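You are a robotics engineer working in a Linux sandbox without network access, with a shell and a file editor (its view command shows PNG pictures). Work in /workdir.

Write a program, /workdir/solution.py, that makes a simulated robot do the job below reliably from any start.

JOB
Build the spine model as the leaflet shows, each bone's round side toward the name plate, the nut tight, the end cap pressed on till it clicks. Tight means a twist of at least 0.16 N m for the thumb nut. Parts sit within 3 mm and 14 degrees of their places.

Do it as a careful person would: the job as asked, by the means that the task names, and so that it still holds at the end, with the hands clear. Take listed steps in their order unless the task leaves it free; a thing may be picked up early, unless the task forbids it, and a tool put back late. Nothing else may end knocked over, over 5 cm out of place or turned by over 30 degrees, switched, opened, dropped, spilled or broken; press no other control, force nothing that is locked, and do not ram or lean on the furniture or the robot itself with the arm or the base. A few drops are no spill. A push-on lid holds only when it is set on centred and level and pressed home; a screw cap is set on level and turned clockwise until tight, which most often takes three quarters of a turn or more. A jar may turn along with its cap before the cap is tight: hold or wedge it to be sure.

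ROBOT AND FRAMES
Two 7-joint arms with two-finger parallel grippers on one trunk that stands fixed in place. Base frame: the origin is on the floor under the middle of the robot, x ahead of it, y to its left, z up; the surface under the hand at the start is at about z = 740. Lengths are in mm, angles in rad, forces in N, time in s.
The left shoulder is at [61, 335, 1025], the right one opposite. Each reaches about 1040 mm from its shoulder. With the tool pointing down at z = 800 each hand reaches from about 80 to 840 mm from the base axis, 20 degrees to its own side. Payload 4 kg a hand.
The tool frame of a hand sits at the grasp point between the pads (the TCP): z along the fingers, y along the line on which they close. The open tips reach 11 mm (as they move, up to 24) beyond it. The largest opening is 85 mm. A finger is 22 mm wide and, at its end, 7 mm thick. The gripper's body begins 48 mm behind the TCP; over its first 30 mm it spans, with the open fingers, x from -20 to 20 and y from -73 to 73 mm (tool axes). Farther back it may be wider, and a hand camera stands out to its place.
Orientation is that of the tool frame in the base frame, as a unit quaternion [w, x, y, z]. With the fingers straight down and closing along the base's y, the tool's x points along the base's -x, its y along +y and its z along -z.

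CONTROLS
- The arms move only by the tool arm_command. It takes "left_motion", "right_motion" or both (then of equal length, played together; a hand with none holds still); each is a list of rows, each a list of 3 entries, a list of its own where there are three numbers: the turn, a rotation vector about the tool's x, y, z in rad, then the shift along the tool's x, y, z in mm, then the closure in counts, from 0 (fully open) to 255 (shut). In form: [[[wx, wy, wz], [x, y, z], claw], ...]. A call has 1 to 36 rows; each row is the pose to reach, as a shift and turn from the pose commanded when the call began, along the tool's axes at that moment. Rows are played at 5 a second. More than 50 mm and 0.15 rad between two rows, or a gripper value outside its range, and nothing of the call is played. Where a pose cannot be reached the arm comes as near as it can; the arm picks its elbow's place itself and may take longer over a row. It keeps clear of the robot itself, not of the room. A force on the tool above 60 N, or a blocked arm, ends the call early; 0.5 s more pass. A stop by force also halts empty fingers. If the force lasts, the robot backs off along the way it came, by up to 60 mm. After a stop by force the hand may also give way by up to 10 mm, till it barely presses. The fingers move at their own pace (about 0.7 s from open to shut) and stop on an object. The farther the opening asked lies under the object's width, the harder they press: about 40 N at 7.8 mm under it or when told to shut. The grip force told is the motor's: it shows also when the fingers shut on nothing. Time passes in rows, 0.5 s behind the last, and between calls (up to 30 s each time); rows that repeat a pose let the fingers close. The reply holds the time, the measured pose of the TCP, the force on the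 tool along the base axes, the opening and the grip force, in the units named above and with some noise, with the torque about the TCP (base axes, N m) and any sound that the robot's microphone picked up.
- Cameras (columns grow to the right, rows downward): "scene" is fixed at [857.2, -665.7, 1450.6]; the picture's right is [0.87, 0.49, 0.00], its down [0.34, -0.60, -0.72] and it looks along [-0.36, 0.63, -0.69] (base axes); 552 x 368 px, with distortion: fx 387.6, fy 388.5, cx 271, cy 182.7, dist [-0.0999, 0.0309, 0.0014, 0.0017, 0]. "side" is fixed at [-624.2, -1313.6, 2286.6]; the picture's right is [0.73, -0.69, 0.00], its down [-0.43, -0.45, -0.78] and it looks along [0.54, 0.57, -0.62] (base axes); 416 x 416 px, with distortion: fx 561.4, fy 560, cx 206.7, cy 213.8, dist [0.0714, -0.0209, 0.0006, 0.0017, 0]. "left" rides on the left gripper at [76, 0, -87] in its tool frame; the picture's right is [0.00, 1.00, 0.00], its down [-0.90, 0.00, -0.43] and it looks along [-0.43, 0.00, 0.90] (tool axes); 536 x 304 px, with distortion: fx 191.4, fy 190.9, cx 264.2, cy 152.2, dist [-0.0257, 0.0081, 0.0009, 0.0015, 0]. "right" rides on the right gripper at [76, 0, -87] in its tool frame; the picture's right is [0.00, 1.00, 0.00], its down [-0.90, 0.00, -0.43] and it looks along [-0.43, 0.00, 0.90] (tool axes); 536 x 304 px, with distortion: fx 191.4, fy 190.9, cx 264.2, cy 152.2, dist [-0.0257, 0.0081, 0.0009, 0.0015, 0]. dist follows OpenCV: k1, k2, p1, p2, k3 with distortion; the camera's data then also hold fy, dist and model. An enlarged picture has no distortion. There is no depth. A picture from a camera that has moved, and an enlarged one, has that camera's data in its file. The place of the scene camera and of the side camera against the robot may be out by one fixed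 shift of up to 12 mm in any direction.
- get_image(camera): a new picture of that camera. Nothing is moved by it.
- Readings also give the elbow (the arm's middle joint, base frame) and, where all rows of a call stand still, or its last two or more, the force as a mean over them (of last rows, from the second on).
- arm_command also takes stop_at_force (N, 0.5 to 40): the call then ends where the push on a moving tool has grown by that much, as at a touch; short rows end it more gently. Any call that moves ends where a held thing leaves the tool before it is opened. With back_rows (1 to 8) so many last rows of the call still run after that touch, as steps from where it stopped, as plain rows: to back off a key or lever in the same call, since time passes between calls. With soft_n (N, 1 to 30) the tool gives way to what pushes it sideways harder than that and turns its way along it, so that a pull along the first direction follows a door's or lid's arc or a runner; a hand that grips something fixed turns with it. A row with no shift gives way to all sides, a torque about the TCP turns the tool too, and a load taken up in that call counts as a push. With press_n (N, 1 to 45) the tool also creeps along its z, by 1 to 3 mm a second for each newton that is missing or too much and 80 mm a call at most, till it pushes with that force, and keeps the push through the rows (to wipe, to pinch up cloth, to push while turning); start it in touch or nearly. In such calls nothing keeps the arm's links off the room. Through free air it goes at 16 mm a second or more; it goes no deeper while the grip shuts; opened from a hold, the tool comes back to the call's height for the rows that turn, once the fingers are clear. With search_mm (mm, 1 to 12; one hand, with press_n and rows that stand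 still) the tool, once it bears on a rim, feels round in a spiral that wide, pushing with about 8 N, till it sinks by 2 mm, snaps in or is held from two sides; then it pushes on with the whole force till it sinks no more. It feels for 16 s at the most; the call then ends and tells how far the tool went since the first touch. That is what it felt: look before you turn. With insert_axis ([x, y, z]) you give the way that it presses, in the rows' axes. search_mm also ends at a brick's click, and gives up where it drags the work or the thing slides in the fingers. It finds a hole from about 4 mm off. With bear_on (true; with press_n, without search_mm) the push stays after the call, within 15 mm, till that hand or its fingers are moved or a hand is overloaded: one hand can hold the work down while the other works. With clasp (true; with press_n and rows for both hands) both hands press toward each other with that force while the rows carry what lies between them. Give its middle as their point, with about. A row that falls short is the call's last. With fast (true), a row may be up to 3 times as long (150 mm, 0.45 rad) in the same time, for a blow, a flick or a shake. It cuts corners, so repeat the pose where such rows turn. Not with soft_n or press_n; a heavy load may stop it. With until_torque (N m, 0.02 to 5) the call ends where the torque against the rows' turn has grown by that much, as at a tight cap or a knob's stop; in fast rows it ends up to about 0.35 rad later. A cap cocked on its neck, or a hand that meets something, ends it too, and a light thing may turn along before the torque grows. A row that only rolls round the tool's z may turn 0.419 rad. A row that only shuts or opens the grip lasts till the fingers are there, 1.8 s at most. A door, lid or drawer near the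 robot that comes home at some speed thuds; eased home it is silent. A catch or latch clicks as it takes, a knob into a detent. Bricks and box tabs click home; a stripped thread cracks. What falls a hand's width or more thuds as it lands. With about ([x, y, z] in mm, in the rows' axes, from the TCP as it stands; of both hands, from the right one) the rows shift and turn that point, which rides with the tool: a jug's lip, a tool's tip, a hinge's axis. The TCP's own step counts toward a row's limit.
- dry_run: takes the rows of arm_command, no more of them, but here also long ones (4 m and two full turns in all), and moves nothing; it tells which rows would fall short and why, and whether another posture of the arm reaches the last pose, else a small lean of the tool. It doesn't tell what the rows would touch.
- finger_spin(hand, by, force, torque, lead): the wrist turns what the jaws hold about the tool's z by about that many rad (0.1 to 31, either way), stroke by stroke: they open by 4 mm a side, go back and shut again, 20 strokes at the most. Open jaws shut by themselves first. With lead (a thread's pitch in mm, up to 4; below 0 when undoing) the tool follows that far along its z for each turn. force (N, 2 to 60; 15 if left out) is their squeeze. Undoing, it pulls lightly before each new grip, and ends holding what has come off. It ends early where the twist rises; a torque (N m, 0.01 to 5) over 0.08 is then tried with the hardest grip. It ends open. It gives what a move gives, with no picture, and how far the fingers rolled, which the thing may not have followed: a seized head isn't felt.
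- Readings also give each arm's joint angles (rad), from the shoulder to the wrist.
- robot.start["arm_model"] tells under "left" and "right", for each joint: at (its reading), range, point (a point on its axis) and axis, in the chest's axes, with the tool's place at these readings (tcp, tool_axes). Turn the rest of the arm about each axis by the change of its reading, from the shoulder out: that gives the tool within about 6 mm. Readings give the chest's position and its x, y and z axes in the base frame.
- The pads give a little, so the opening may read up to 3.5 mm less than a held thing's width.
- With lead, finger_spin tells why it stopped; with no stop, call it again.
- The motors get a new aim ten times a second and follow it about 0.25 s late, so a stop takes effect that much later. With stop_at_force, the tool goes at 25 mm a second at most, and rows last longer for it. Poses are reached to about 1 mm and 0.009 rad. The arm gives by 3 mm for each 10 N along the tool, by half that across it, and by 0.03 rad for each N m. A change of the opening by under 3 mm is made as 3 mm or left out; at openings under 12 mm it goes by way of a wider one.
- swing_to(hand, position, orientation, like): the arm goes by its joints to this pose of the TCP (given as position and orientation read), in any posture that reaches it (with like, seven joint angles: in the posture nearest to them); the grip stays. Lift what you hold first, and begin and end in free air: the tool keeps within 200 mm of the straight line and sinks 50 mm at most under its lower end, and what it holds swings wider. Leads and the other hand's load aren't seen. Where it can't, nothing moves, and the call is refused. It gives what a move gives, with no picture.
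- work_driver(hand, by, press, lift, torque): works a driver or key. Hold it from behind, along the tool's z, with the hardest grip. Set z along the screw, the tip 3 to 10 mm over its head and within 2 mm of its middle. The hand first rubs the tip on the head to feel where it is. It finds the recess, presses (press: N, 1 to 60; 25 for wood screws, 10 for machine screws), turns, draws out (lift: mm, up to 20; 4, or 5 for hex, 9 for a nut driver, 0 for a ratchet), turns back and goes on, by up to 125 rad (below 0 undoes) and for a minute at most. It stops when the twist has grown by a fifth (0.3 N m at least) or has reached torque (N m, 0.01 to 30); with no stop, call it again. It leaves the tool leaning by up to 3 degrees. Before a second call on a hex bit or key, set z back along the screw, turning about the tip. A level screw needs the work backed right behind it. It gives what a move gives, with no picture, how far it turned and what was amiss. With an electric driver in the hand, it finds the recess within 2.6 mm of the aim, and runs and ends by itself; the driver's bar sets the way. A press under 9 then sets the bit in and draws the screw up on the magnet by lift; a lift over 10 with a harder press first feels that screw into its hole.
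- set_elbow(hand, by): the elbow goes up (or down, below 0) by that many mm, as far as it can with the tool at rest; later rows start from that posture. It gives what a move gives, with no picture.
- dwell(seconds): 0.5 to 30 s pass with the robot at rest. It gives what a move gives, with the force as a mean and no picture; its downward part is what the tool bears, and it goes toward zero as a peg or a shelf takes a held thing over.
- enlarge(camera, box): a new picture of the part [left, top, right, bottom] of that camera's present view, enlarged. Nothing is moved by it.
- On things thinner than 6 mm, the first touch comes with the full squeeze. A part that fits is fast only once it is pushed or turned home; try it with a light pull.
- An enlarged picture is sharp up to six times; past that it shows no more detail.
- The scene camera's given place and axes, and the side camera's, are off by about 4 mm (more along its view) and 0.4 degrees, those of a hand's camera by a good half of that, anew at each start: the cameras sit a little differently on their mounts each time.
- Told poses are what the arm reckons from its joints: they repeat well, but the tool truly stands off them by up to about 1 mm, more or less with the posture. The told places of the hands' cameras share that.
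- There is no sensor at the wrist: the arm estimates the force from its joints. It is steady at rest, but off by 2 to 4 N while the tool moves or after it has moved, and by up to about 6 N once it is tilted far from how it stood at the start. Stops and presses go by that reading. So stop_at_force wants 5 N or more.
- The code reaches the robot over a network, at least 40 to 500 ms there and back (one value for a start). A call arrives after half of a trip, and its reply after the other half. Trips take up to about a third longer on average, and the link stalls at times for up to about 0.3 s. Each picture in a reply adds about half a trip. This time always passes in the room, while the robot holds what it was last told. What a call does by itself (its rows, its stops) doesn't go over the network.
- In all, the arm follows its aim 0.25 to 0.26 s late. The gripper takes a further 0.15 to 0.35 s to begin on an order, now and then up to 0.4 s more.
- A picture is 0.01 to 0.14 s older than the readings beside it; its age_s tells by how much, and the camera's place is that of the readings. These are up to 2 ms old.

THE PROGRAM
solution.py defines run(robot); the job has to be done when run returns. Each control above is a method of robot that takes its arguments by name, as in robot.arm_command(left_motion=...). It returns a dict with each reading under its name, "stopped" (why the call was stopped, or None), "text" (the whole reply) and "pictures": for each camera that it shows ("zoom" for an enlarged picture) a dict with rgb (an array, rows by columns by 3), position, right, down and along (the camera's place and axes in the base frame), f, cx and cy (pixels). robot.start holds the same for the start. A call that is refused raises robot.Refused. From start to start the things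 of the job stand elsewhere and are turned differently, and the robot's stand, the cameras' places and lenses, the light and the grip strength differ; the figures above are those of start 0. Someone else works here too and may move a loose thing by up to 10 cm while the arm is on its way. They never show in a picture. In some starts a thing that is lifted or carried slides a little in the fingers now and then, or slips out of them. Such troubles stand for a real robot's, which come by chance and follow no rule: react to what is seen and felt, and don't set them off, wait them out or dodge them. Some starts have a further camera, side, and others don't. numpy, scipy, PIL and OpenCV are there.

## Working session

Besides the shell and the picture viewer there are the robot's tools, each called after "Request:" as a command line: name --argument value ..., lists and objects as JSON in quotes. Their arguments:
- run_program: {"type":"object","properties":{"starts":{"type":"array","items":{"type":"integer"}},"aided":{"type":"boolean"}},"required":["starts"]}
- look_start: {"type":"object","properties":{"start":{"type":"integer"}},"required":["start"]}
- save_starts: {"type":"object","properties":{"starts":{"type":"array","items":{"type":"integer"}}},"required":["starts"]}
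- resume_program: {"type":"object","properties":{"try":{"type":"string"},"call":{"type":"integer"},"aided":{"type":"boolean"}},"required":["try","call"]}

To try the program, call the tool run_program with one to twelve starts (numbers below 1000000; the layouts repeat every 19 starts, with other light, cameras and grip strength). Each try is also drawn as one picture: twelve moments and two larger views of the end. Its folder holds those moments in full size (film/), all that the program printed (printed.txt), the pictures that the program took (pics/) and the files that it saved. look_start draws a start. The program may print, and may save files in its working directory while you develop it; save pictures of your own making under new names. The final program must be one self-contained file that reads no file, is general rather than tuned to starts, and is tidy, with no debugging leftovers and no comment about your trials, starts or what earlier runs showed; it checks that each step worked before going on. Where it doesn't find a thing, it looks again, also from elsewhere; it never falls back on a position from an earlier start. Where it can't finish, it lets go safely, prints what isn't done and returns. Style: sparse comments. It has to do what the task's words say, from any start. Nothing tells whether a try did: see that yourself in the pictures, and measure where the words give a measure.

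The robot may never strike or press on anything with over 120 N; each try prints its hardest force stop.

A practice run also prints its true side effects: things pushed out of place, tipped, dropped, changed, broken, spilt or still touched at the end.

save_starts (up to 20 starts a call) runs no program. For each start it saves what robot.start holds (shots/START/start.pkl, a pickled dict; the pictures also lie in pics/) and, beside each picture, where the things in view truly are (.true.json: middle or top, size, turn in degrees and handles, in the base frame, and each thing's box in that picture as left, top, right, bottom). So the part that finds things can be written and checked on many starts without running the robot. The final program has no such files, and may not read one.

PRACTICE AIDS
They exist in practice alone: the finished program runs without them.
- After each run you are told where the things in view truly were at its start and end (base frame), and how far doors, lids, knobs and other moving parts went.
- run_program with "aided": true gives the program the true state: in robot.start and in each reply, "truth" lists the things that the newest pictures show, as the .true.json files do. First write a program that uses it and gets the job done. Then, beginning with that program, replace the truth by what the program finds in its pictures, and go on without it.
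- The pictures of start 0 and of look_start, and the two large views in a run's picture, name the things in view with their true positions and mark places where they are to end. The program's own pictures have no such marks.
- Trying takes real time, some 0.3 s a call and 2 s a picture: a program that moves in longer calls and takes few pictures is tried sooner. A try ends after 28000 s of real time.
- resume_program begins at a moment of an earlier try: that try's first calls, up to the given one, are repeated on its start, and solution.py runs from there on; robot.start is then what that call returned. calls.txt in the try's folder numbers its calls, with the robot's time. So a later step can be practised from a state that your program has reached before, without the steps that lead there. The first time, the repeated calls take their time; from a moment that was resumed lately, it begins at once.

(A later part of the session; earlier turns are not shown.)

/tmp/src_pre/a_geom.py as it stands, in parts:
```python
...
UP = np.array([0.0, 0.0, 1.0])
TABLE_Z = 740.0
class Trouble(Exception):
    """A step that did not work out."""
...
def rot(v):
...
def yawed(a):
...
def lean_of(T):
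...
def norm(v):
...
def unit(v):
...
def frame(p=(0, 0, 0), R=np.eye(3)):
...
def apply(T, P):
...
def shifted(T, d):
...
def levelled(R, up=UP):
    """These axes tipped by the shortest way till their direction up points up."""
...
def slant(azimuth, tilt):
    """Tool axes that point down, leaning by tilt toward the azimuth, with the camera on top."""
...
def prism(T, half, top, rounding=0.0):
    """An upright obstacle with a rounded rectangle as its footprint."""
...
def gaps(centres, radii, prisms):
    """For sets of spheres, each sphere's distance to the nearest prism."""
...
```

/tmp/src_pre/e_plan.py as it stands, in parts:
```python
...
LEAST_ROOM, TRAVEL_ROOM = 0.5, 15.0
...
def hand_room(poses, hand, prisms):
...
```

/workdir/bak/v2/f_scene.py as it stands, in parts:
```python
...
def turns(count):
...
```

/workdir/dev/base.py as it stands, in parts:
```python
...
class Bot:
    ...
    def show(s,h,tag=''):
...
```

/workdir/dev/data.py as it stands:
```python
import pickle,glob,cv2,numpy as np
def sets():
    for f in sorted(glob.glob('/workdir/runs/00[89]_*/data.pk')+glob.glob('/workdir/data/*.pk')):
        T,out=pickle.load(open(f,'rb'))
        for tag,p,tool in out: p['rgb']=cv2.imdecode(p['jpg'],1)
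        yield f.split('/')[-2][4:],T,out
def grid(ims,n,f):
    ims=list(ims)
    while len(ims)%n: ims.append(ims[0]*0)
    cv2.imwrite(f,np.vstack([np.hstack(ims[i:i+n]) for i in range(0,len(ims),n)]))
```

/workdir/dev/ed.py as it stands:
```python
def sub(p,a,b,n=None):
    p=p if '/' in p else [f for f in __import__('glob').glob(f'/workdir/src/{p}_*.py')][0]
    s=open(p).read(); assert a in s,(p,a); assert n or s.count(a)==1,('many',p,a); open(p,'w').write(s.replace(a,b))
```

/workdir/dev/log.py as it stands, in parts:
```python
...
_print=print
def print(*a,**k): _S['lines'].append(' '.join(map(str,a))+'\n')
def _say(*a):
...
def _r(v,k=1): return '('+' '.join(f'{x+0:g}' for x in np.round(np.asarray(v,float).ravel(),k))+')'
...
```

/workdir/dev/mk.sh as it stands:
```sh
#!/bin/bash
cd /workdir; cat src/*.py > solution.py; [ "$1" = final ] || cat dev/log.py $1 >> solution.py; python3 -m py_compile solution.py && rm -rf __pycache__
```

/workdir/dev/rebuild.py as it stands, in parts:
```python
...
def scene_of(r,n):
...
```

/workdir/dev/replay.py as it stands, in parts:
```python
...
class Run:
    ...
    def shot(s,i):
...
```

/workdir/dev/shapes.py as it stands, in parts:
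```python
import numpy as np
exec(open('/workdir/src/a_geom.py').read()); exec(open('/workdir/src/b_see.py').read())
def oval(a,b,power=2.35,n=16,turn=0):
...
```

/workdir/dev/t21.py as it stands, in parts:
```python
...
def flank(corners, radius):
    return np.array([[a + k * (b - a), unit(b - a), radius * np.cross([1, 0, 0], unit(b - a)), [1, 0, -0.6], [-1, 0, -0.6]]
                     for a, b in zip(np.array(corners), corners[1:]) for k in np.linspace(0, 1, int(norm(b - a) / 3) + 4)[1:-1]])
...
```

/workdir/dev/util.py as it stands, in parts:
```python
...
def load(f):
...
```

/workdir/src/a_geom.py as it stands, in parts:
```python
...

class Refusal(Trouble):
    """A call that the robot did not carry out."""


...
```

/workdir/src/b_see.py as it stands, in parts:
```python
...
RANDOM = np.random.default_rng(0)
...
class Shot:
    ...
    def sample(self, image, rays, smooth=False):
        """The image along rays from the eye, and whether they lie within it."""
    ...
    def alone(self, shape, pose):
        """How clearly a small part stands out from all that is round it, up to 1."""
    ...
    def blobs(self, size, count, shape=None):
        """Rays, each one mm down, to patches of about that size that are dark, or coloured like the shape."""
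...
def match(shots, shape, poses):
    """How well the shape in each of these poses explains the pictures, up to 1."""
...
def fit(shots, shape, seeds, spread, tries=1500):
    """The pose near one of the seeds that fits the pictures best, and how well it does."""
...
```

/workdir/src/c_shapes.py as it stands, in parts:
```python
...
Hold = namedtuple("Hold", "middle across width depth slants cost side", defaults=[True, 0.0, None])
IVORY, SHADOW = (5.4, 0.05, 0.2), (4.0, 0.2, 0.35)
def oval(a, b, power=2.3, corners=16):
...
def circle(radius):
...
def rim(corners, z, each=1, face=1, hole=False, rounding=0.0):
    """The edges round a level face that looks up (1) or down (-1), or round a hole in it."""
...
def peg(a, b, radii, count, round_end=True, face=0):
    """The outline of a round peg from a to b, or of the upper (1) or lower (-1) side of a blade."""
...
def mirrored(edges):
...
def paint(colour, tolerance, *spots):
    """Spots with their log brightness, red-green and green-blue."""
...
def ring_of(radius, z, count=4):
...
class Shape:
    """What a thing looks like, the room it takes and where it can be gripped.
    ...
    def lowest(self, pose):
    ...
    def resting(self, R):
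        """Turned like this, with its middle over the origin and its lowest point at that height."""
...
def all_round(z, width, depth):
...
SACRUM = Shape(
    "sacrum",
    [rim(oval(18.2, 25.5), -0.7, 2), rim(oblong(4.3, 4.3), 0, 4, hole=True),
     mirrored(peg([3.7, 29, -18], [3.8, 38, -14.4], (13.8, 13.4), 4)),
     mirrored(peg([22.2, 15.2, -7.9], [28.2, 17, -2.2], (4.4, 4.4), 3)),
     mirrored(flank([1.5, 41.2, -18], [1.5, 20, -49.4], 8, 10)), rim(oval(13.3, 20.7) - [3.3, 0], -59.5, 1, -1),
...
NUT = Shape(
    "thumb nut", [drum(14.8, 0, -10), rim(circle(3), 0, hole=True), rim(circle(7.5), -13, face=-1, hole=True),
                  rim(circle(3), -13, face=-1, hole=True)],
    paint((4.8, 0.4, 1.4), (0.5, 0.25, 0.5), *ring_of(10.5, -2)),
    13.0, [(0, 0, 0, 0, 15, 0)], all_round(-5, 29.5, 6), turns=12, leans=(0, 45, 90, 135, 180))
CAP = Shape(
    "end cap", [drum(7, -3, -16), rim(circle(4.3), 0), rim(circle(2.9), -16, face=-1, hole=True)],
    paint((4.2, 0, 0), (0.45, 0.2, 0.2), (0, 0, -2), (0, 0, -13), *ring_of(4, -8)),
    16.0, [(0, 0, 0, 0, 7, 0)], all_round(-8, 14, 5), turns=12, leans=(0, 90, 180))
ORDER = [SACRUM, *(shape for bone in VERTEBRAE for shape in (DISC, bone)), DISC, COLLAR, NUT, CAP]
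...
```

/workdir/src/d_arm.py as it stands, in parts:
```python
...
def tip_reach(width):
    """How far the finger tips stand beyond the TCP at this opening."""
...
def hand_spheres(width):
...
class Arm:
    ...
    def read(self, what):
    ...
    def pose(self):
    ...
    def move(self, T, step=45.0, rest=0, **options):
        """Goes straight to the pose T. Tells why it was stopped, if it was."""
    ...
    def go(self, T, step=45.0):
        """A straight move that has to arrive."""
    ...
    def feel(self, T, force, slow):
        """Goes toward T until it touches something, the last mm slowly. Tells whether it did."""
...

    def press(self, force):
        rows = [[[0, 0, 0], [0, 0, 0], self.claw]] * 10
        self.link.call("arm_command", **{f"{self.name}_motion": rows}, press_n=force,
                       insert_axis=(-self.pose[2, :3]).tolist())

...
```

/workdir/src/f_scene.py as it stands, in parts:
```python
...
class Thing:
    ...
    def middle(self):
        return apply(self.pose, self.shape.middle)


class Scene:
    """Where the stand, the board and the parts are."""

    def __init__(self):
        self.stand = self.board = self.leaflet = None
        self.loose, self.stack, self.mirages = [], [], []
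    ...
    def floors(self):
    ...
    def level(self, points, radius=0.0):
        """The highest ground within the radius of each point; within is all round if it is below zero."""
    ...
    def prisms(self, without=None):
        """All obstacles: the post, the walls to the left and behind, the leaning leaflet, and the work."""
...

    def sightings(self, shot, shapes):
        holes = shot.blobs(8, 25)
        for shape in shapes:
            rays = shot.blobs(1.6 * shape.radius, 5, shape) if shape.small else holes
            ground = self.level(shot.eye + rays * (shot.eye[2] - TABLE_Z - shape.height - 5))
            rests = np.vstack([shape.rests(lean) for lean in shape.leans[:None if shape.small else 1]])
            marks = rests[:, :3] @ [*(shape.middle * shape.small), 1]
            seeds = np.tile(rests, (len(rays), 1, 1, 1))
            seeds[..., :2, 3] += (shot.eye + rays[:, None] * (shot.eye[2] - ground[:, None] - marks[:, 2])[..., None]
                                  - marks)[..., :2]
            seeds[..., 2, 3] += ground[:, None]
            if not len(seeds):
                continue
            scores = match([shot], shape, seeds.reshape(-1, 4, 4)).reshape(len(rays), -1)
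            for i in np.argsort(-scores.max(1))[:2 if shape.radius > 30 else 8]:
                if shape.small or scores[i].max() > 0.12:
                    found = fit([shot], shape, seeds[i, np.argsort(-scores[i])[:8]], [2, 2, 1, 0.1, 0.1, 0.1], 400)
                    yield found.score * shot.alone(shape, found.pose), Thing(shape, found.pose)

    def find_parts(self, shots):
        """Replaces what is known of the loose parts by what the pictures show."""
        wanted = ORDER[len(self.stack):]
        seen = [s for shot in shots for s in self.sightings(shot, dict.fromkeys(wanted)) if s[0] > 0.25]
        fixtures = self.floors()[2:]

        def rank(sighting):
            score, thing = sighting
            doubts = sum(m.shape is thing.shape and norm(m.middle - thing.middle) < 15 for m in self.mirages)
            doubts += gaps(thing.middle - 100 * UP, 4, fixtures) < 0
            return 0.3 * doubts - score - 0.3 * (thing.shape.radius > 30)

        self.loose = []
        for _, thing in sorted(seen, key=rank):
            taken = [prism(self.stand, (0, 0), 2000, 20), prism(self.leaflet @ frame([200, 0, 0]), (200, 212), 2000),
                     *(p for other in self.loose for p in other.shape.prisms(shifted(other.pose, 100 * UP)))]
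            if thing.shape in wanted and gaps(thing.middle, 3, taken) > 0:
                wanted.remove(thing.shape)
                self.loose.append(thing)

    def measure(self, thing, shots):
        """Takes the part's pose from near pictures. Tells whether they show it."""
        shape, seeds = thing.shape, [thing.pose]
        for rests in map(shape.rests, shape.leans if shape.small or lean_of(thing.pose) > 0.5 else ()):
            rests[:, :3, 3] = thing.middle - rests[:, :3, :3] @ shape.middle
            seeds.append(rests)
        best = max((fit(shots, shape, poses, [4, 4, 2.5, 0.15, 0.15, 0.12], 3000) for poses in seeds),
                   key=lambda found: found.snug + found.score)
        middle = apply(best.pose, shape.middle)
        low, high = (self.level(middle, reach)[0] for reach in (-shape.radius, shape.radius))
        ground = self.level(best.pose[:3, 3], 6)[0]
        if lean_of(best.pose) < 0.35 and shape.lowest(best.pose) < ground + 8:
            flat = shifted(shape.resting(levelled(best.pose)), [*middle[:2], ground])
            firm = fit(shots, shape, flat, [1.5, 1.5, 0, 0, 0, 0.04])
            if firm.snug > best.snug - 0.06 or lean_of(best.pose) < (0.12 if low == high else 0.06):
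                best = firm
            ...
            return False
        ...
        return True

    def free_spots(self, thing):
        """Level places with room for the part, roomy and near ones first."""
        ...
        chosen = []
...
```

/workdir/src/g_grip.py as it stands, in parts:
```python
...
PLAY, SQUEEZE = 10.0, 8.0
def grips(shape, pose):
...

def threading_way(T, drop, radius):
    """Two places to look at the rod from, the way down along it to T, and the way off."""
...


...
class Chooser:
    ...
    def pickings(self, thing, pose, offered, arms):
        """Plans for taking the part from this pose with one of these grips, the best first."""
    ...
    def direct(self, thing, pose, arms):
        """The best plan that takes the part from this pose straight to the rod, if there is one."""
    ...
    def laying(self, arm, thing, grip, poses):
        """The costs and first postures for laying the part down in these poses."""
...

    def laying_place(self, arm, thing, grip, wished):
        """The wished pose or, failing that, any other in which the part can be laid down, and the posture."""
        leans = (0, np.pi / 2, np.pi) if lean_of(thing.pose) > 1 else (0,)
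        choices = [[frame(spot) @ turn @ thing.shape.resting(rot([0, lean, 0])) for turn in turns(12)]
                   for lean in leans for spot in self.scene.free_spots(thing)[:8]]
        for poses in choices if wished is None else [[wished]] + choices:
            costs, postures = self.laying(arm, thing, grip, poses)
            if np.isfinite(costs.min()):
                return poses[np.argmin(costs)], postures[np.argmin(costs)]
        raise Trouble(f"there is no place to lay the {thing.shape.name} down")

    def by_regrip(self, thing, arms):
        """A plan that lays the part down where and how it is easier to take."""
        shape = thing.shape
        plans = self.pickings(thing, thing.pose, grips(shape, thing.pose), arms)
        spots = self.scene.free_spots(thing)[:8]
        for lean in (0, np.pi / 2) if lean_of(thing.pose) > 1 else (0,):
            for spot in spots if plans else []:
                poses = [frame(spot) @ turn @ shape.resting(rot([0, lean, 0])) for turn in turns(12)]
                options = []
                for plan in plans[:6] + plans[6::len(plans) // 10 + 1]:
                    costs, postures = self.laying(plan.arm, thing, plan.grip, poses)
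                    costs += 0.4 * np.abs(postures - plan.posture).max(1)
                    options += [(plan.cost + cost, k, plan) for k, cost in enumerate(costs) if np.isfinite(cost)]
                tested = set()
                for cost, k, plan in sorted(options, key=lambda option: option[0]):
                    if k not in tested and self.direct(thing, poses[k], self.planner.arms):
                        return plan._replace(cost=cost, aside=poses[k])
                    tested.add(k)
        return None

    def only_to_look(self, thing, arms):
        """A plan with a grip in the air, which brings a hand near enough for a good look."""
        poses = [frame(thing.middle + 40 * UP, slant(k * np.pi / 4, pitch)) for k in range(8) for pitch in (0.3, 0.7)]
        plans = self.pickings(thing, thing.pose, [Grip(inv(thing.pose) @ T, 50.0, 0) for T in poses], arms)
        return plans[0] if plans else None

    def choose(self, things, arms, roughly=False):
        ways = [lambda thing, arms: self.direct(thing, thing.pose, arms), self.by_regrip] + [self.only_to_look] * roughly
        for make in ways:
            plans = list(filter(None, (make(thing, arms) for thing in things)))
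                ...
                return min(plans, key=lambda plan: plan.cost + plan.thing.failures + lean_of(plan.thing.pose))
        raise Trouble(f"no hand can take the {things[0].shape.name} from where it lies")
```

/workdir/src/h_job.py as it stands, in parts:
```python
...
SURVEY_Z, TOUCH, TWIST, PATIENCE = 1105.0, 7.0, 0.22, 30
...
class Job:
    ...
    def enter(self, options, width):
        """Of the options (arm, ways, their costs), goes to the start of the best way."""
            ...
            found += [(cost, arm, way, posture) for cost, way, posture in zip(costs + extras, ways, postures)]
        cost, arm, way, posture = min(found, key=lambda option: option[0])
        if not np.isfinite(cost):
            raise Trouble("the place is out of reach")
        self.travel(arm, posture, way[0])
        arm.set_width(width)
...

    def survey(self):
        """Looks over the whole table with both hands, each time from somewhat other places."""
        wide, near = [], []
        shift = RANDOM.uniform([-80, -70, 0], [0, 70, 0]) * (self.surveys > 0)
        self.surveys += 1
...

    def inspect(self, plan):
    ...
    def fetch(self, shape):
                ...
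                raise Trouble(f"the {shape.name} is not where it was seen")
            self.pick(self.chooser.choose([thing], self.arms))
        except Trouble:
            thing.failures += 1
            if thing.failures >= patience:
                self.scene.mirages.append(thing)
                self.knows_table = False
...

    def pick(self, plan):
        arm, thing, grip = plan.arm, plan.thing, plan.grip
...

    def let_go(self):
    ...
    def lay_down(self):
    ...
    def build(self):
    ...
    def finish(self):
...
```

View /workdir/pics/p.png

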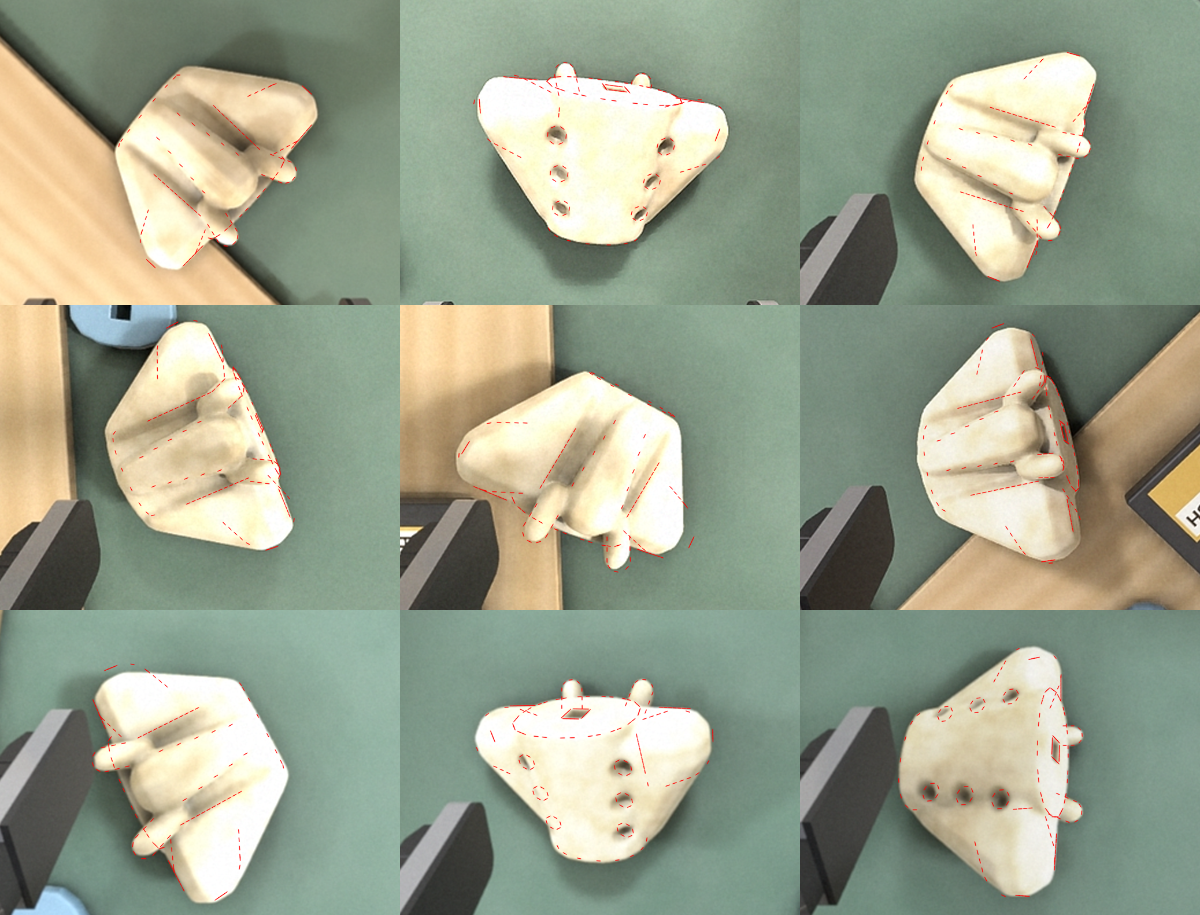

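```bash
cd /workdir && export OMP_NUM_THREADS=1 OPENBLAS_NUM_THREADS=1; sed -i 's/radius \* np.cross(\[1, 0, 0\], unit(b - a))/radius * np.cross(unit(b - a), [1, 0, 0])/' dev/t21.py; time dev/py dev/t21.py
```

```text
0 0.69 [ 0.99  0.1  -0.01] 744.9
2 0.68 [ 0.99  0.1  -0.03] 744.6
3 0.65 [0.94 0.32 0.11] 745.0
5 0.68 [0.93 0.36 0.08] 745.5
8 0.68 [ 1.    0.   -0.02] 744.7
11 0.55 [-0.91 -0.28  0.3 ] 742.5
12 0.64 [-0.91 -0.29  0.29] 742.4
0.678 [0.9, 15.9, -54.9, 2.7, 42.3, -18.1, 43.3, -12.0, 40.1, -6.8, -10.2, 20.7, -17.1, -12.2, 15.0, -46.6, 16.2]
0.687 [0.3, 15.9, -54.9, 3.0, 42.3, -18.1, 43.3, -12.0, 40.1, -7.0, -9.8, 21.2, -16.6, -13.8, 16.4, -46.3, 14.6]
0.687 [-0.1, 16.2, -54.9, 3.0, 42.3, -18.0, 43.3, -12.0, 40.1, -7.0, -10.9, 21.2, -16.6, -12.7, 16.4, -45.7, 13.9]
up [ 1.    0.05 -0.05] 742.7 [0.68]
up [-0.96  0.15  0.24] 740.7 [0.69]
up [ 0.99  0.1  -0.03] 742.0 [0.73]
up [ 0.99  0.08 -0.06] 741.8 [0.68]
up [0.94 0.33 0.08] 744.6 [0.69]
up [0.93 0.36 0.05] 743.9 [0.7]
up [ 1.    0.   -0.04] 742.7 [0.74]
up [-0.9  -0.31  0.31] 740.9 [0.59]
up [-0.9  -0.33  0.29] 741.6 [0.68]
real	0m49.250s
user	0m47.813s
sys	0m0.945s
```

View /workdir/pics/p.png

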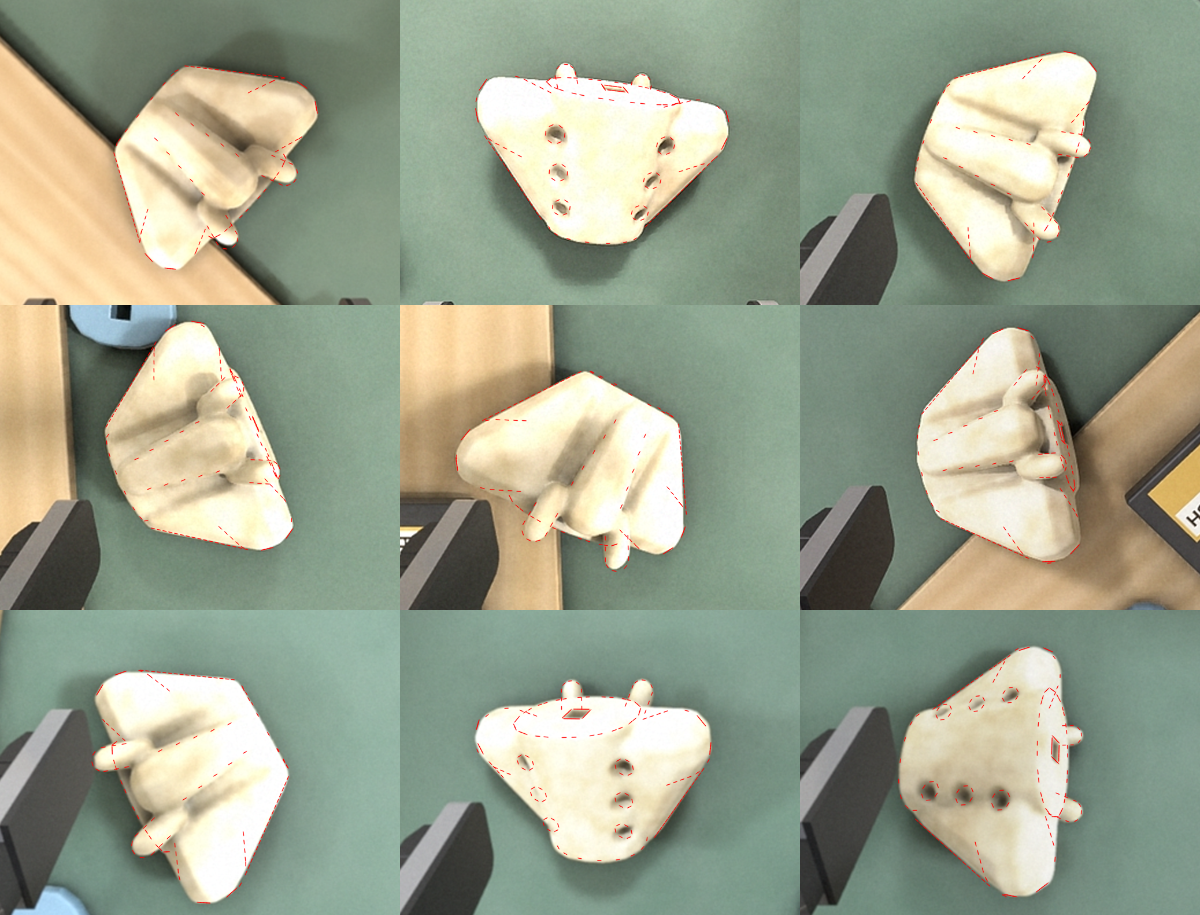

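```bash
cd /workdir && export OMP_NUM_THREADS=1 OPENBLAS_NUM_THREADS=1; cat > /tmp/e2.py <<'EOF'
import sys; sys.path.insert(0,'dev')
from ed import sub
sub('c','''def flank(a, b, radius, count):
    """A rounded edge from a to b, seen from before or behind."""
    along = unit(np.subtract(b, a))
    return np.array([[p, along, radius * np.cross([1, 0, 0], along), [1, 0, -0.6], [-1, 0, -0.6]]
                     for p in np.linspace(a, b, count)])
''','''def flank(a, b, radius, count):
    """A rounded edge from a up to b, as it shows from before or behind."""
    along = unit(np.subtract(b, a))
    return np.array([[p, along, radius * np.cross(along, [1, 0, 0]), [1, 0, -0.6], [-1, 0, -0.6]]
                     for p in np.linspace(a, b, count + 2)[1:-1]])


def pit(centre, radius):
    """The edge of a small hollow in the round side."""
    return np.array([[centre + [0, y, z], [0, -z / radius, y / radius], [0, 0, 0], [-1, 0.5, -0.6], [-1, -0.1, -0.3]]
                     for y, z in oval(radius, radius, 2, 5)])
''')
sub('c','''     mirrored(flank([1.5, 41.2, -18], [1.5, 20, -49.4], 8, 10)), rim(oval(13.3, 20.7) - [3.3, 0], -59.5, 1, -1),
     peg([20.3, 0, -20], [16, 0, -48], (10.3, 6.4), 3, False)],
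    paint(IVORY, (0.25, 0.1, 0.12), *ring_of(11, 0),''',
'''     mirrored(flank([0.2, 17.5, -53], [3, 42.3, -18], 8, 13)), mirrored(flank([3, 42.3, -18], [3, 43.3, -12], 8, 3)),
     mirrored(flank([3, 43.3, -12], [3, 40.1, -7], 8, 3)), rim(oval(13.3, 20.7) - [3.3, 0], -59.5, 1, -1),
     peg([20.3, 0, -20], [16, 0, -48], (10.3, 6.4), 4, False),
     *(mirrored(pit(centre, 3.3)) for centre in np.linspace([-10.9, 21.2, -16.6], [-12.7, 16.4, -45.7], 3))],
    paint(IVORY, (0.25, 0.1, 0.12), *ring_of(11, -2),''')
sub('c','''    [Hold((4, 35 * wing, -17), (way, 0, 0), 29.6, 12, way == wing) for wing in (-1, 1) for way in (-1, 1)],
    leans=(0, 75, -93), core=(17, 32, 31))''',
'''    [hold for way in (-1, 1) for hold in (
        *(Hold((4, 35 * wing, -17), (way, 0, 0), 29.6, 12, way == wing) for wing in (-1, 1)),
        Hold((26, 0, -4), (0, way, 0), 42.5, 6, side=(1, 0, 0)),
        Hold((-3, 0, -29.75), (0, 0, way), 59.5, 8, side=(-1, 0, 0)))],
    leans=(0, 75, -93), stations=((-93, 0), (-90, 56), (-90, -56), (75, 0)), core=(17, 32, 31))''')
sub('c','''    turns: in how many ways it fits on the rod. leans: at which angles it may be found lying.
''','''    turns: in how many ways it fits on the rod. leans: at which angles it may be found lying.
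    stations: the lean and the roll with which it may be laid down on its way to standing upright.
''')
sub('c','''                 core=None):''','''                 stations=(), core=None):''')
sub('c','''        self.turns, self.leans = turns, np.radians(leans)
''','''        self.turns, self.leans = turns, np.radians(leans)
        self.stations = [rot([0, lean, 0]) @ yawed(roll) for lean, roll in np.radians([(0, 0), *stations])]
''')
sub('c','''    return Shape(f"{colour}-tipped vertebra", edges, spots, 25.0, blocks, holds, core=(a + 1, b + 1, 16))''',
'''    return Shape(f"{colour}-tipped vertebra", edges, spots, 25.0, blocks, holds, leans=(0, -90, -173),
                 stations=((-90, 0), (-173, 0)), core=(a + 1, b + 1, 16))''')
sub('c','''all_round(-4.5, 22, 3.7), turns=12, leans=(0, 45, 90))''','''all_round(-4.5, 22, 3.7), 12, (0, 45, 90), ((90, 0),))''')
sub('c','''all_round(-5, 29.5, 6), turns=12, leans=(0, 45, 90, 135, 180))''','''all_round(-5, 29.5, 6), 12, (0, 45, 90, 135, 180), ((90, 0), (180, 0)))''')
sub('c','''all_round(-8, 14, 5), turns=12, leans=(0, 90, 180))''','''all_round(-8, 14, 5), 12, (0, 90, 180), ((90, 0), (180, 0)))''')
EOF
python3 /tmp/e2.py; dev/py dev/t18.py; cat > dev/t22.py <<'EOF'
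# is a bone among the first ivory blobs?
from replay import *
from collections import Counter
for size,tol in ((60,1),(60,2),(45,2),(75,2)):
    C=Counter(); E=[]
    for pre in sorted(glob.glob('runs/031*'))[:8]:
        r=Run(os.path.basename(pre)); f=[f for f in r.log['fits'] if f['shape']=='sacrum'][0]; c=apply(f['pose'],[0,0,-20])
        S=Shape('s',[rim(circle(3),0)],paint(IVORY,np.array([.25,.1,.12])*tol,(0,0,0))); ranks=[]
        for i in range(22):
            sh=r.shot(i)
            if sh.scale>3 or not sh.sample(sh.colours,(c+np.array([[40,40,0],[-40,-40,0]])-sh.eye).astype(np.float32))[1].all() or sh.scale<.9: continue
            rays=sh.blobs(size,8,S); d=norm(sh.eye+rays*(sh.eye[2]-c[2])-c)
            k=int(np.argmin(d)) if len(d) and d.min()<25 else 9; C[k]+=1
            if k<9: E.append(d.min())
    print(size,tol,sorted(C.items()),np.percentile(E,[50,90]).round(1))
EOF
dev/py dev/t22.py
```

```text
sac -59.5 [np.float64(-35.0), np.float64(-17.7), np.float64(-2.2)]
red -25.0 [np.float64(-65.7), np.float64(-17.1), np.float64(-4.6)]
yel -25.0 [np.float64(-65.2), np.float64(-16.6), np.float64(-4.6)]
gre -25.0 [np.float64(-64.7), np.float64(-16.1), np.float64(-4.6)]
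blu -25.0 [np.float64(-64.2), np.float64(-15.7), np.float64(-4.6)]
pur -25.0 [np.float64(-63.6), np.float64(-15.1), np.float64(-4.6)]
measure 59/61>58/59(0.0) 56/54>54/52(0.2) 62/65>61/63(0.0) 65/62>63/59(0.0) 64/62>64/62(0.0) 55/63>54/62(0.0) 56/57>55/57(0.0) 59/61>58/60(0.0) 53/59>53/55(0.0) 64/61>63/61(0.0) 63/61>62/60(0.0) 63/58>62/57(0.0) 55/56>53/54(0.0) 60/60>58/59(0.0) 60/63>60/62(0.0) 65/66>65/66(0.0) 62/63>60/59(0.1) 63/63>62/62(0.0) 67/60>67/59(0.0)
pick 59/69>58/68(0.1) 39/53>38/56(0.4) 59/72>58/71(0.1) 42/55>40/52(0.3) 60/69>59/68(0.0) 21/59>20/57(0.1) 56/63>53/64(0.1) 53/61>52/61(0.1) 53/64>51/62(0.2) 59/62>57/60(0.1) 65/69>64/67(0.2) 65/71>64/69(0.0) 38/55>37/62(0.1) 60/66>57/62(0.2) 62/67>60/67(0.1) 63/70>61/69(0.1) 38/56>38/56(0.2) 57/67>56/66(0.1) 64/69>63/69(0.1)
in_hand 59/69>58/68(0.0) 59/66>58/68(0.1) 62/68>61/68(0.1) 59/63>56/61(0.0) 56/61>54/58(0.1) 54/62>51/57(0.1) 60/67>59/67(0.0) 60/67>59/66(0.1) 37/55>36/54(0.1) 37/53>34/53(0.1) 38/55>36/56(0.2) 57/63>55/60(0.1) 58/68>57/68(0.1) 61/68>59/66(0.0) 59/66>57/66(0.1)
mount 40/49>37/46(0.1) 42/53>41/53(0.1) 42/52>40/52(0.2) 35/53>33/51(0.5) 38/46>35/45(0.3) 37/54>35/47(0.3) 39/47>36/47(0.1) 35/57>34/54(0.1) 42/49>42/48(0.2) 44/49>40/49(0.1) 41/57>39/55(0.1)
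60 1 [(0, 8), (1, 1)] [10.6 18.7]
60 2 [(0, 6), (1, 2), (9, 1)] [ 9.8 19.6]
45 2 [(0, 3), (1, 3), (2, 1), (3, 1), (9, 1)] [17.  19.3]
75 2 [(0, 7), (1, 2)] [ 7.5 17.8]
```

```bash
cd /workdir && export OMP_NUM_THREADS=1 OPENBLAS_NUM_THREADS=1; cat > /tmp/e3.py <<'EOF'
import sys,re; sys.path.insert(0,'dev')
from ed import sub
s=open('src/f_scene.py').read()
a=s.index('    def sightings('); b=s.index('        fixtures = self.floors()[2:]')
s=s[:a]+'''    def resting_on(self, shot, rays, rests, mark):
        """For each ray, these resting poses put where the point mark of the part lies on it."""
        marks = rests[:, :3] @ [*mark, 1]
        ground = self.level(shot.eye + rays * (shot.eye[2] - TABLE_Z - marks[0, 2] - 5))[:, None]
        poses = np.tile(rests, (len(rays), 1, 1, 1))
        poses[..., :2, 3] += (shot.eye + rays[:, None] * (shot.eye[2] - ground - marks[:, 2])[..., None] - marks)[..., :2]
        poses[..., 2, 3] += ground
        return poses

    def sightings(self, shot, shapes):
        """Small parts are sought by their colour, upright bones and discs by their hole."""
        holes = shot.blobs(8, 25)
        for shape in shapes:
            if shape.small:
                rests = np.vstack([shape.rests(lean) for lean in shape.leans])
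                seeds = self.resting_on(shot, shot.blobs(1.6 * shape.radius, 5, shape), rests, shape.middle)
            else:
                seeds = self.resting_on(shot, holes, shape.rests(0), [0, 0, 0])
            if not len(seeds):
                continue
            scores = match([shot], shape, seeds.reshape(-1, 4, 4)).reshape(len(seeds), -1)
            for i in np.argsort(-scores.max(1))[:2 if shape.core else 8]:
                if shape.small or scores[i].max() > 0.12:
                    found = fit([shot], shape, seeds[i, np.argsort(-scores[i])[:8]], [2, 2, 1, 0.1, 0.1, 0.1], 400)
                    yield found.score * shot.alone(shape, found.pose), Thing(shape, found.pose)

    def fallen(self, shot, bone):
        """Sightings of a bone that does not stand upright."""
        rays = shot.blobs(1.3 * bone.radius, 3, bone)
        for lean in bone.leans[1:]:
            for seeds in self.resting_on(shot, rays, bone.rests(lean), [0, 0, -bone.height / 2]):
                found = search([shot], bone, seeds, [8, 8, 0, 0.12, 0.12, 0.12])
                yield found.score, Thing(bone, found.pose)

    def find_parts(self, shots):
        """Replaces what is known of the loose parts by what the pictures show."""
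        wanted = ORDER[len(self.stack):]
        seen = [s for shot in shots for s in self.sightings(shot, dict.fromkeys(wanted))]
        for bone in wanted[:1]:
            if bone.core and (self.mirages or max((s for s, t in seen if t.shape is bone), default=0) < 0.45):
                seen += [s for shot in shots for s in self.fallen(shot, bone)]
'''+s[b:]
open('src/f_scene.py','w').write(s)
sub('f','for _, thing in sorted(seen, key=rank):','for _, thing in sorted((s for s in seen if s[0] > 0.25), key=rank):')
sub('f','- 0.3 * (thing.shape.radius > 30)','- 0.3 * bool(thing.shape.core)')
sub('f','''shape.leans if shape.small or lean_of(thing.pose) > 0.5 else ()''','''shape.leans if len(shape.leans) > 1 else ()''')
sub('f','''        best = max((fit(shots, shape, poses, [4, 4, 2.5, 0.15, 0.15, 0.12], 3000) for poses in seeds),
                   key=lambda found: found.snug + found.score)''','''        best = max((search(shots, shape, poses, [4, 4, 2.5, 0.15, 0.15, 0.12]) for poses in seeds),
                   key=lambda found: found.snug + found.score + 0.06 * (lean_of(found.pose) < 0.35))''')
open('src/b_see.py','a').write('''def search(shots, shape, seeds, spread):
    """A fit that begins farther off."""
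    rough = fit(shots, shape, seeds, spread, 3000)
    closer = fit(shots, shape, rough.pose, [2, 2, 1.5, 0.1, 0.1, 0.08], 800)
    return max(rough, closer, key=lambda found: found.snug + found.score)


''')
sub('f','''    def free_spots(self, thing):''','''    def slides(self, thing):
        """The shifts by which the part can be slid without running into anything."""
        shifts = np.vstack([length * turns(12)[:, :3, 0] for length in (40, 80)])
        higher = [p for p in self.prisms(thing) if p[-1] > thing.shape.lowest(thing.pose) + 3]
        room = gaps(thing.middle - 100 * UP + np.linspace(0, shifts, 9), thing.shape.radius, higher)
        return shifts[room.min(0) > np.minimum(room[0] - 0.5, 3)]

    def free_spots(self, thing):''')
s=open('src/g_grip.py').read()
a=s.index('    def laying_place('); b=s.index('    def only_to_look(')
s=s[:a]+'''    def laying_place(self, arm, thing, grip, wished):
        """The wished pose or, failing that, any other in which the part can be laid down, and the posture."""
        spots = self.scene.free_spots(thing)[:8]
        choices = [frame(spot) @ turns(12) @ rest for rest in thing.stations for spot in spots]
        for poses in choices if wished is None else [[wished]] + choices:
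            costs, postures = self.laying(arm, thing, grip, poses)
            if np.isfinite(costs.min()):
                return poses[np.argmin(costs)], postures[np.argmin(costs)]
        raise Trouble(f"there is no place to lay the {thing.shape.name} down")

    def by_regrip(self, thing, arms):
        """A plan that lays the part down where and how it is easier to take."""
        offered, spots = grips(thing.shape, thing.pose), self.scene.free_spots(thing)[:8]
        for rest in thing.stations:
            plans = self.pickings(thing, thing.pose, [grip for grip in offered if clears_ground(rest, grip)], arms)
            for spot in spots if plans else []:
                poses, options = frame(spot) @ turns(12) @ rest, []
                for plan in plans[:6] + plans[6::len(plans) // 10 + 1]:
                    costs, postures = self.laying(plan.arm, thing, plan.grip, poses)
                    costs += 0.4 * np.abs(postures - plan.posture).max(1)
                    options += [(plan.cost + cost, k, plan) for k, cost in enumerate(costs) if np.isfinite(cost)]
                tested = set()
                for cost, k, plan in sorted(options, key=lambda option: option[0]):
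                    if lean_of(rest) > 1 or k not in tested and self.direct(thing, poses[k], self.planner.arms):
                        return plan._replace(cost=cost, aside=poses[k])
                    tested.add(k)
        return None

    def dragging(self, thing):
        """Options for the shut fingers to draw the part by its top to where there are more ways to grip it."""
        x, y, *_, top = thing.shape.prisms(thing.pose)[0]
        touches = [frame([x, y, top], slant(k * np.pi / 6, pitch)) @ frame([9, 0, -tip_reach(0)])
                   for k in range(12) for pitch in (0.3, 0.6, 0.9)]
        offered, options = grips(thing.shape, thing.pose)[::3], []
        for shift in self.scene.slides(thing):
            gain = len(self.pickings(thing, shifted(thing.pose, shift), offered, self.planner.arms))
            ways = [[shifted(T, d) for d in (45 * UP, 8 * UP, 8 * UP + shift, 45 * UP + shift)] for T in touches]
            options += [(arm, ways, (norm(shift) + shift[0]) / 40 - 2 * np.log1p(gain)) for arm in self.planner.arms]
        return options

'''+s[b:]
open('src/g_grip.py','w').write(s)
sub('g','''def threading_way(''','''def clears_ground(rest, grip):
    ground = prism(frame(), (3000, 3000), 0)
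    return hand_room((rest @ grip.tool)[None], hand_spheres(grip.width + PLAY), [ground]).min() > LEAST_ROOM


def threading_way(''')
sub('g','''        raise Trouble(f"no hand can take the {things[0].shape.name} from where it lies")''','''        raise Beyond(f"no hand can take the {things[0].shape.name} from where it lies")''')
sub('a','''class Refusal(Trouble):''','''class Beyond(Trouble):
    """A part that cannot be gripped where it lies."""


class Refusal(Trouble):''')
sub('f','''        return apply(self.pose, self.shape.middle)

''','''        return apply(self.pose, self.shape.middle)

    @property
    def stations(self):
        """The resting poses in which it may be laid down, the most useful first."""
        return [self.shape.resting(R) for R in self.shape.stations[:None if lean_of(self.pose) > 0.9 else 1]]

''')
sub('h','''            self.pick(self.chooser.choose([thing], self.arms))
        except Trouble:''','''            try:
                self.pick(self.chooser.choose([thing], self.arms))
            except Beyond:
                self.drag(thing)
        except Trouble:''')
sub('h','''    def pick(self, plan):''','''    def drag(self, thing):
        arm, way = self.enter(self.chooser.dragging(thing), 0)
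        shift = (way[2] - way[1])[:3, 3]
        try:
            if not arm.feel(shifted(way[1], -20 * UP), TOUCH - 1, 22):
                raise Trouble(f"the {thing.shape.name} is not to be felt")
            arm.press(TOUCH, shift)
            thing.pose = shifted(thing.pose, shift)
        finally:
            arm.aim = arm.pose
            arm.go(shifted(arm.aim, 45 * UP))

    def pick(self, plan):''')
sub('h','''        cost, arm, way, posture = min(found, key=lambda option: option[0])
        if not np.isfinite(cost):
            raise Trouble("the place is out of reach")
''','''        found = [option for option in found if np.isfinite(option[0])]
        if not found:
            raise Trouble("the place is out of reach")
        _, arm, way, posture = min(found, key=lambda option: option[0])
''')
sub('h','RANDOM.uniform([-80, -70, 0], [0, 70, 0])','RANDOM.uniform([-110, -120, 0], [0, 120, 0])')
sub('d','''    def press(self, force):
        rows = [[[0, 0, 0], [0, 0, 0], self.claw]] * 10
''','''    def press(self, force, shift=(0, 0, 0)):
        """Pushes straight down, and shifts meanwhile."""
        shares = np.r_[np.zeros(10), np.linspace(0, 1, int(norm(shift) / 4))]
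        rows = [[[0, 0, 0], (share * self.aim[:3, :3].T @ shift).tolist(), self.claw] for share in shares]
''')
EOF
python3 /tmp/e3.py; tail -12 src/b_see.py; cat > dev/t23.py <<'EOF'
from rebuild import *
import time
for pre in ('032_start74','032_start63'):
    r=Run(pre); sh=[r.shot(i) for i in range(len(r.log['shots'])-20,len(r.log['shots']))]; near=[s for k,s in enumerate(sh) if k%5]
    sc=scene_of(r,0); t0=time.time(); x=[x for x in r.log['final'] if 'sacrum' in x['name']][0]; print(x['centre'],x['tilt'])
    print(' upright',sorted([(round(v,2),*t.middle.round().astype(int).tolist()) for s in near for v,t in sc.sightings(s,[SACRUM])])[-3:])
    print(' fallen',sorted([(round(float(v),2),*t.middle.round().astype(int).tolist(),t.pose[2,:3].round(1).tolist()) for s in near for v,t in sc.fallen(s,SACRUM)])[-7:],time.time()-t0)
S=pickle.load(open('/tmp/sets.pk','rb')); R={k:Run(k) for k in('033_start2','033_start13')}
for pre,ids,q in S:
    sc=scene_of(R[pre],0); t=Thing(SACRUM,q); t0=time.time(); ok=sc.measure(t,[R[pre].shot(i) for i in ids]); print(ids,ok,t.pose[2,:3].round(2),t.middle.round(1),round(time.time()-t0))
EOF
dev/py dev/t23.py
```

```text
        poses, origin = poses[best], origin[best]
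    pose, snug = max((settle(shots, shape, p, seeds[i], spread) for p, i in zip(poses, origin)), key=lambda r: r[1])
    return Fit(pose, match(shots, shape, pose[None])[0], snug)


def search(shots, shape, seeds, spread):
    """A fit that begins farther off."""
    rough = fit(shots, shape, seeds, spread, 3000)
    closer = fit(shots, shape, rough.pose, [2, 2, 1.5, 0.1, 0.1, 0.08], 800)
    return max(rough, closer, key=lambda found: found.snug + found.score)


[789.0, -246.0, 765.0] 89
 upright [(np.float64(0.23), 562, 162, 782), (np.float64(0.26), 573, 157, 779), (np.float64(0.26), 573, 159, 780)]
 fallen [(0.31, 810, 176, 768, [-1.0, -0.2, -0.0]), (0.32, 805, 288, 766, [0.8, 0.5, -0.1]), (0.33, 818, 37, 766, [1.0, -0.3, -0.0]), (0.34, 820, 177, 764, [0.9, 0.5, 0.0]), (0.36, 818, 177, 765, [0.9, 0.3, -0.0]), (0.37, 778, -251, 771, [-1.0, 0.0, -0.1]), (0.46, 790, -244, 768, [1.0, 0.0, -0.1])] 39.79380989074707
[290.0, -162.0, 762.0] 76
 upright [(np.float64(0.23), 337, -302, 771), (np.float64(0.23), 338, -308, 775), (np.float64(0.24), 703, 202, 780)]
 fallen [(0.24, 642, -48, 772, [1.0, 0.3, 0.0]), (0.24, 802, 354, 768, [1.0, 0.1, -0.1]), (0.27, 529, -36, 788, [0.9, -0.5, -0.0]), (0.32, 798, 455, 765, [0.9, 0.4, -0.0]), (0.36, 785, 448, 769, [-1.0, -0.2, -0.0]), (0.42, 293, -161, 764, [1.0, -0.0, 0.1]), (0.47, 293, -163, 761, [-1.0, 0.1, 0.3])] 27.29565668106079
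(26, 27) True [ 0.99  0.1  -0.02] [ 289.6 -183.5  767.5] 4
(29, 30) True [ 1.    0.09 -0.05] [ 290.1 -183.9  767.5] 4
(41, 42) True [ 0.99  0.08 -0.07] [ 402.1 -243.9  768.6] 4
(45, 46) True [ 0.94  0.35 -0.03] [ 435.5 -178.8  771.2] 4
(47, 48) True [0.94 0.33 0.08] [ 435.2 -178.7  771.4] 4
(50, 51) True [0.93 0.36 0.04] [ 434.4 -178.8  772.4] 4
(26, 27) True [ 1.   -0.07 -0.04] [ 354.  -216.3  768. ] 4
(28, 29) True [ 1.   -0.07 -0.03] [ 354.  -216.3  768.4] 4
(31, 32) True [ 1.   -0.   -0.04] [ 354.6 -215.   768.5] 4
(33, 34) True [ 1.   -0.   -0.04] [ 354.7 -214.9  768.3] 4
(35, 36) True [ 1.    0.   -0.03] [ 354.5 -215.   768.6] 4
(39, 40) True [-0.9  -0.31  0.31] [ 341.9 -256.3  761. ] 4
(42, 43) True [-0.9  -0.33  0.29] [ 347.7 -257.3  762.2] 4
```

```bash
cd /workdir && cat > dev/exp2.py <<'EOF'


# ---- sabotage, then the job
def _run(robot):
    job=Job(robot); sc=job.scene; ch=job.chooser
    for arm in job.arms:
        arm.move(shifted(arm.pose, max(0, SURVEY_Z - arm.pose[2, 3]) * UP)); arm.resting = arm.joints
    job.survey()
    def regrip(shape,Rs,spots=None):
        t=[t for t in sc.loose if t.shape is shape][0]
        try:
            job.inspect(ch.only_to_look(t,job.arms))
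            offered=[g for g in grips(shape,t.pose) if any(clears_ground(shape.resting(R),g) for R in Rs)]
            plans=ch.pickings(t,t.pose,offered,job.arms); best=None
            for spot in (spots or [])+sc.free_spots(t)[:4]:
                poses=[frame(spot)@turn@shape.resting(R) for R in Rs for turn in turns(12)]
                for plan in plans[:10]+plans[10::len(plans)//15+1]:
                    c,q=ch.laying(plan.arm,t,plan.grip,poses); c=c+plan.cost
                    if c.min()<(best[0] if best else np.inf): best=(c.min(),plan._replace(aside=poses[c.argmin()]))
                if best: break
            if not best: return _print('no plan',shape.name)
            job.pick(best[1]); job.lay_down(); _print('laid',shape.name,_r(t.middle-sc.stand[:3,3],0),round(np.degrees(lean_of(t.pose))))
        except Trouble as e:
            _print('setup trouble',shape.name,e)
            if job.held: job.lay_down() if job.holding else job.let_go()
    regrip(NUT,[rot([0,np.pi/2,0])]); regrip(NUT,[rot([0,np.pi,0])])
    if RANDOM.integers(1)==0: regrip(NUT,[rot([0,np.pi,0])],[apply(sc.stand,[73+15+9,y,-14]) for y in(0,15,-15,30,-30,45,-45)])
    regrip(CAP,[rot([0,np.pi/2,0])])
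    regrip(SACRUM,[levelled(np.eye(3),unit(np.array([-.3,s*.8,.5]))) for s in(1,-1)])
    _say('SETUP DONE'); _print('setup ends at call',_S['n'])
    job.knows_table=False
    job.build(); job.finish()
EOF
dev/mk.sh dev/exp2.py
```

```text
(no output)
```

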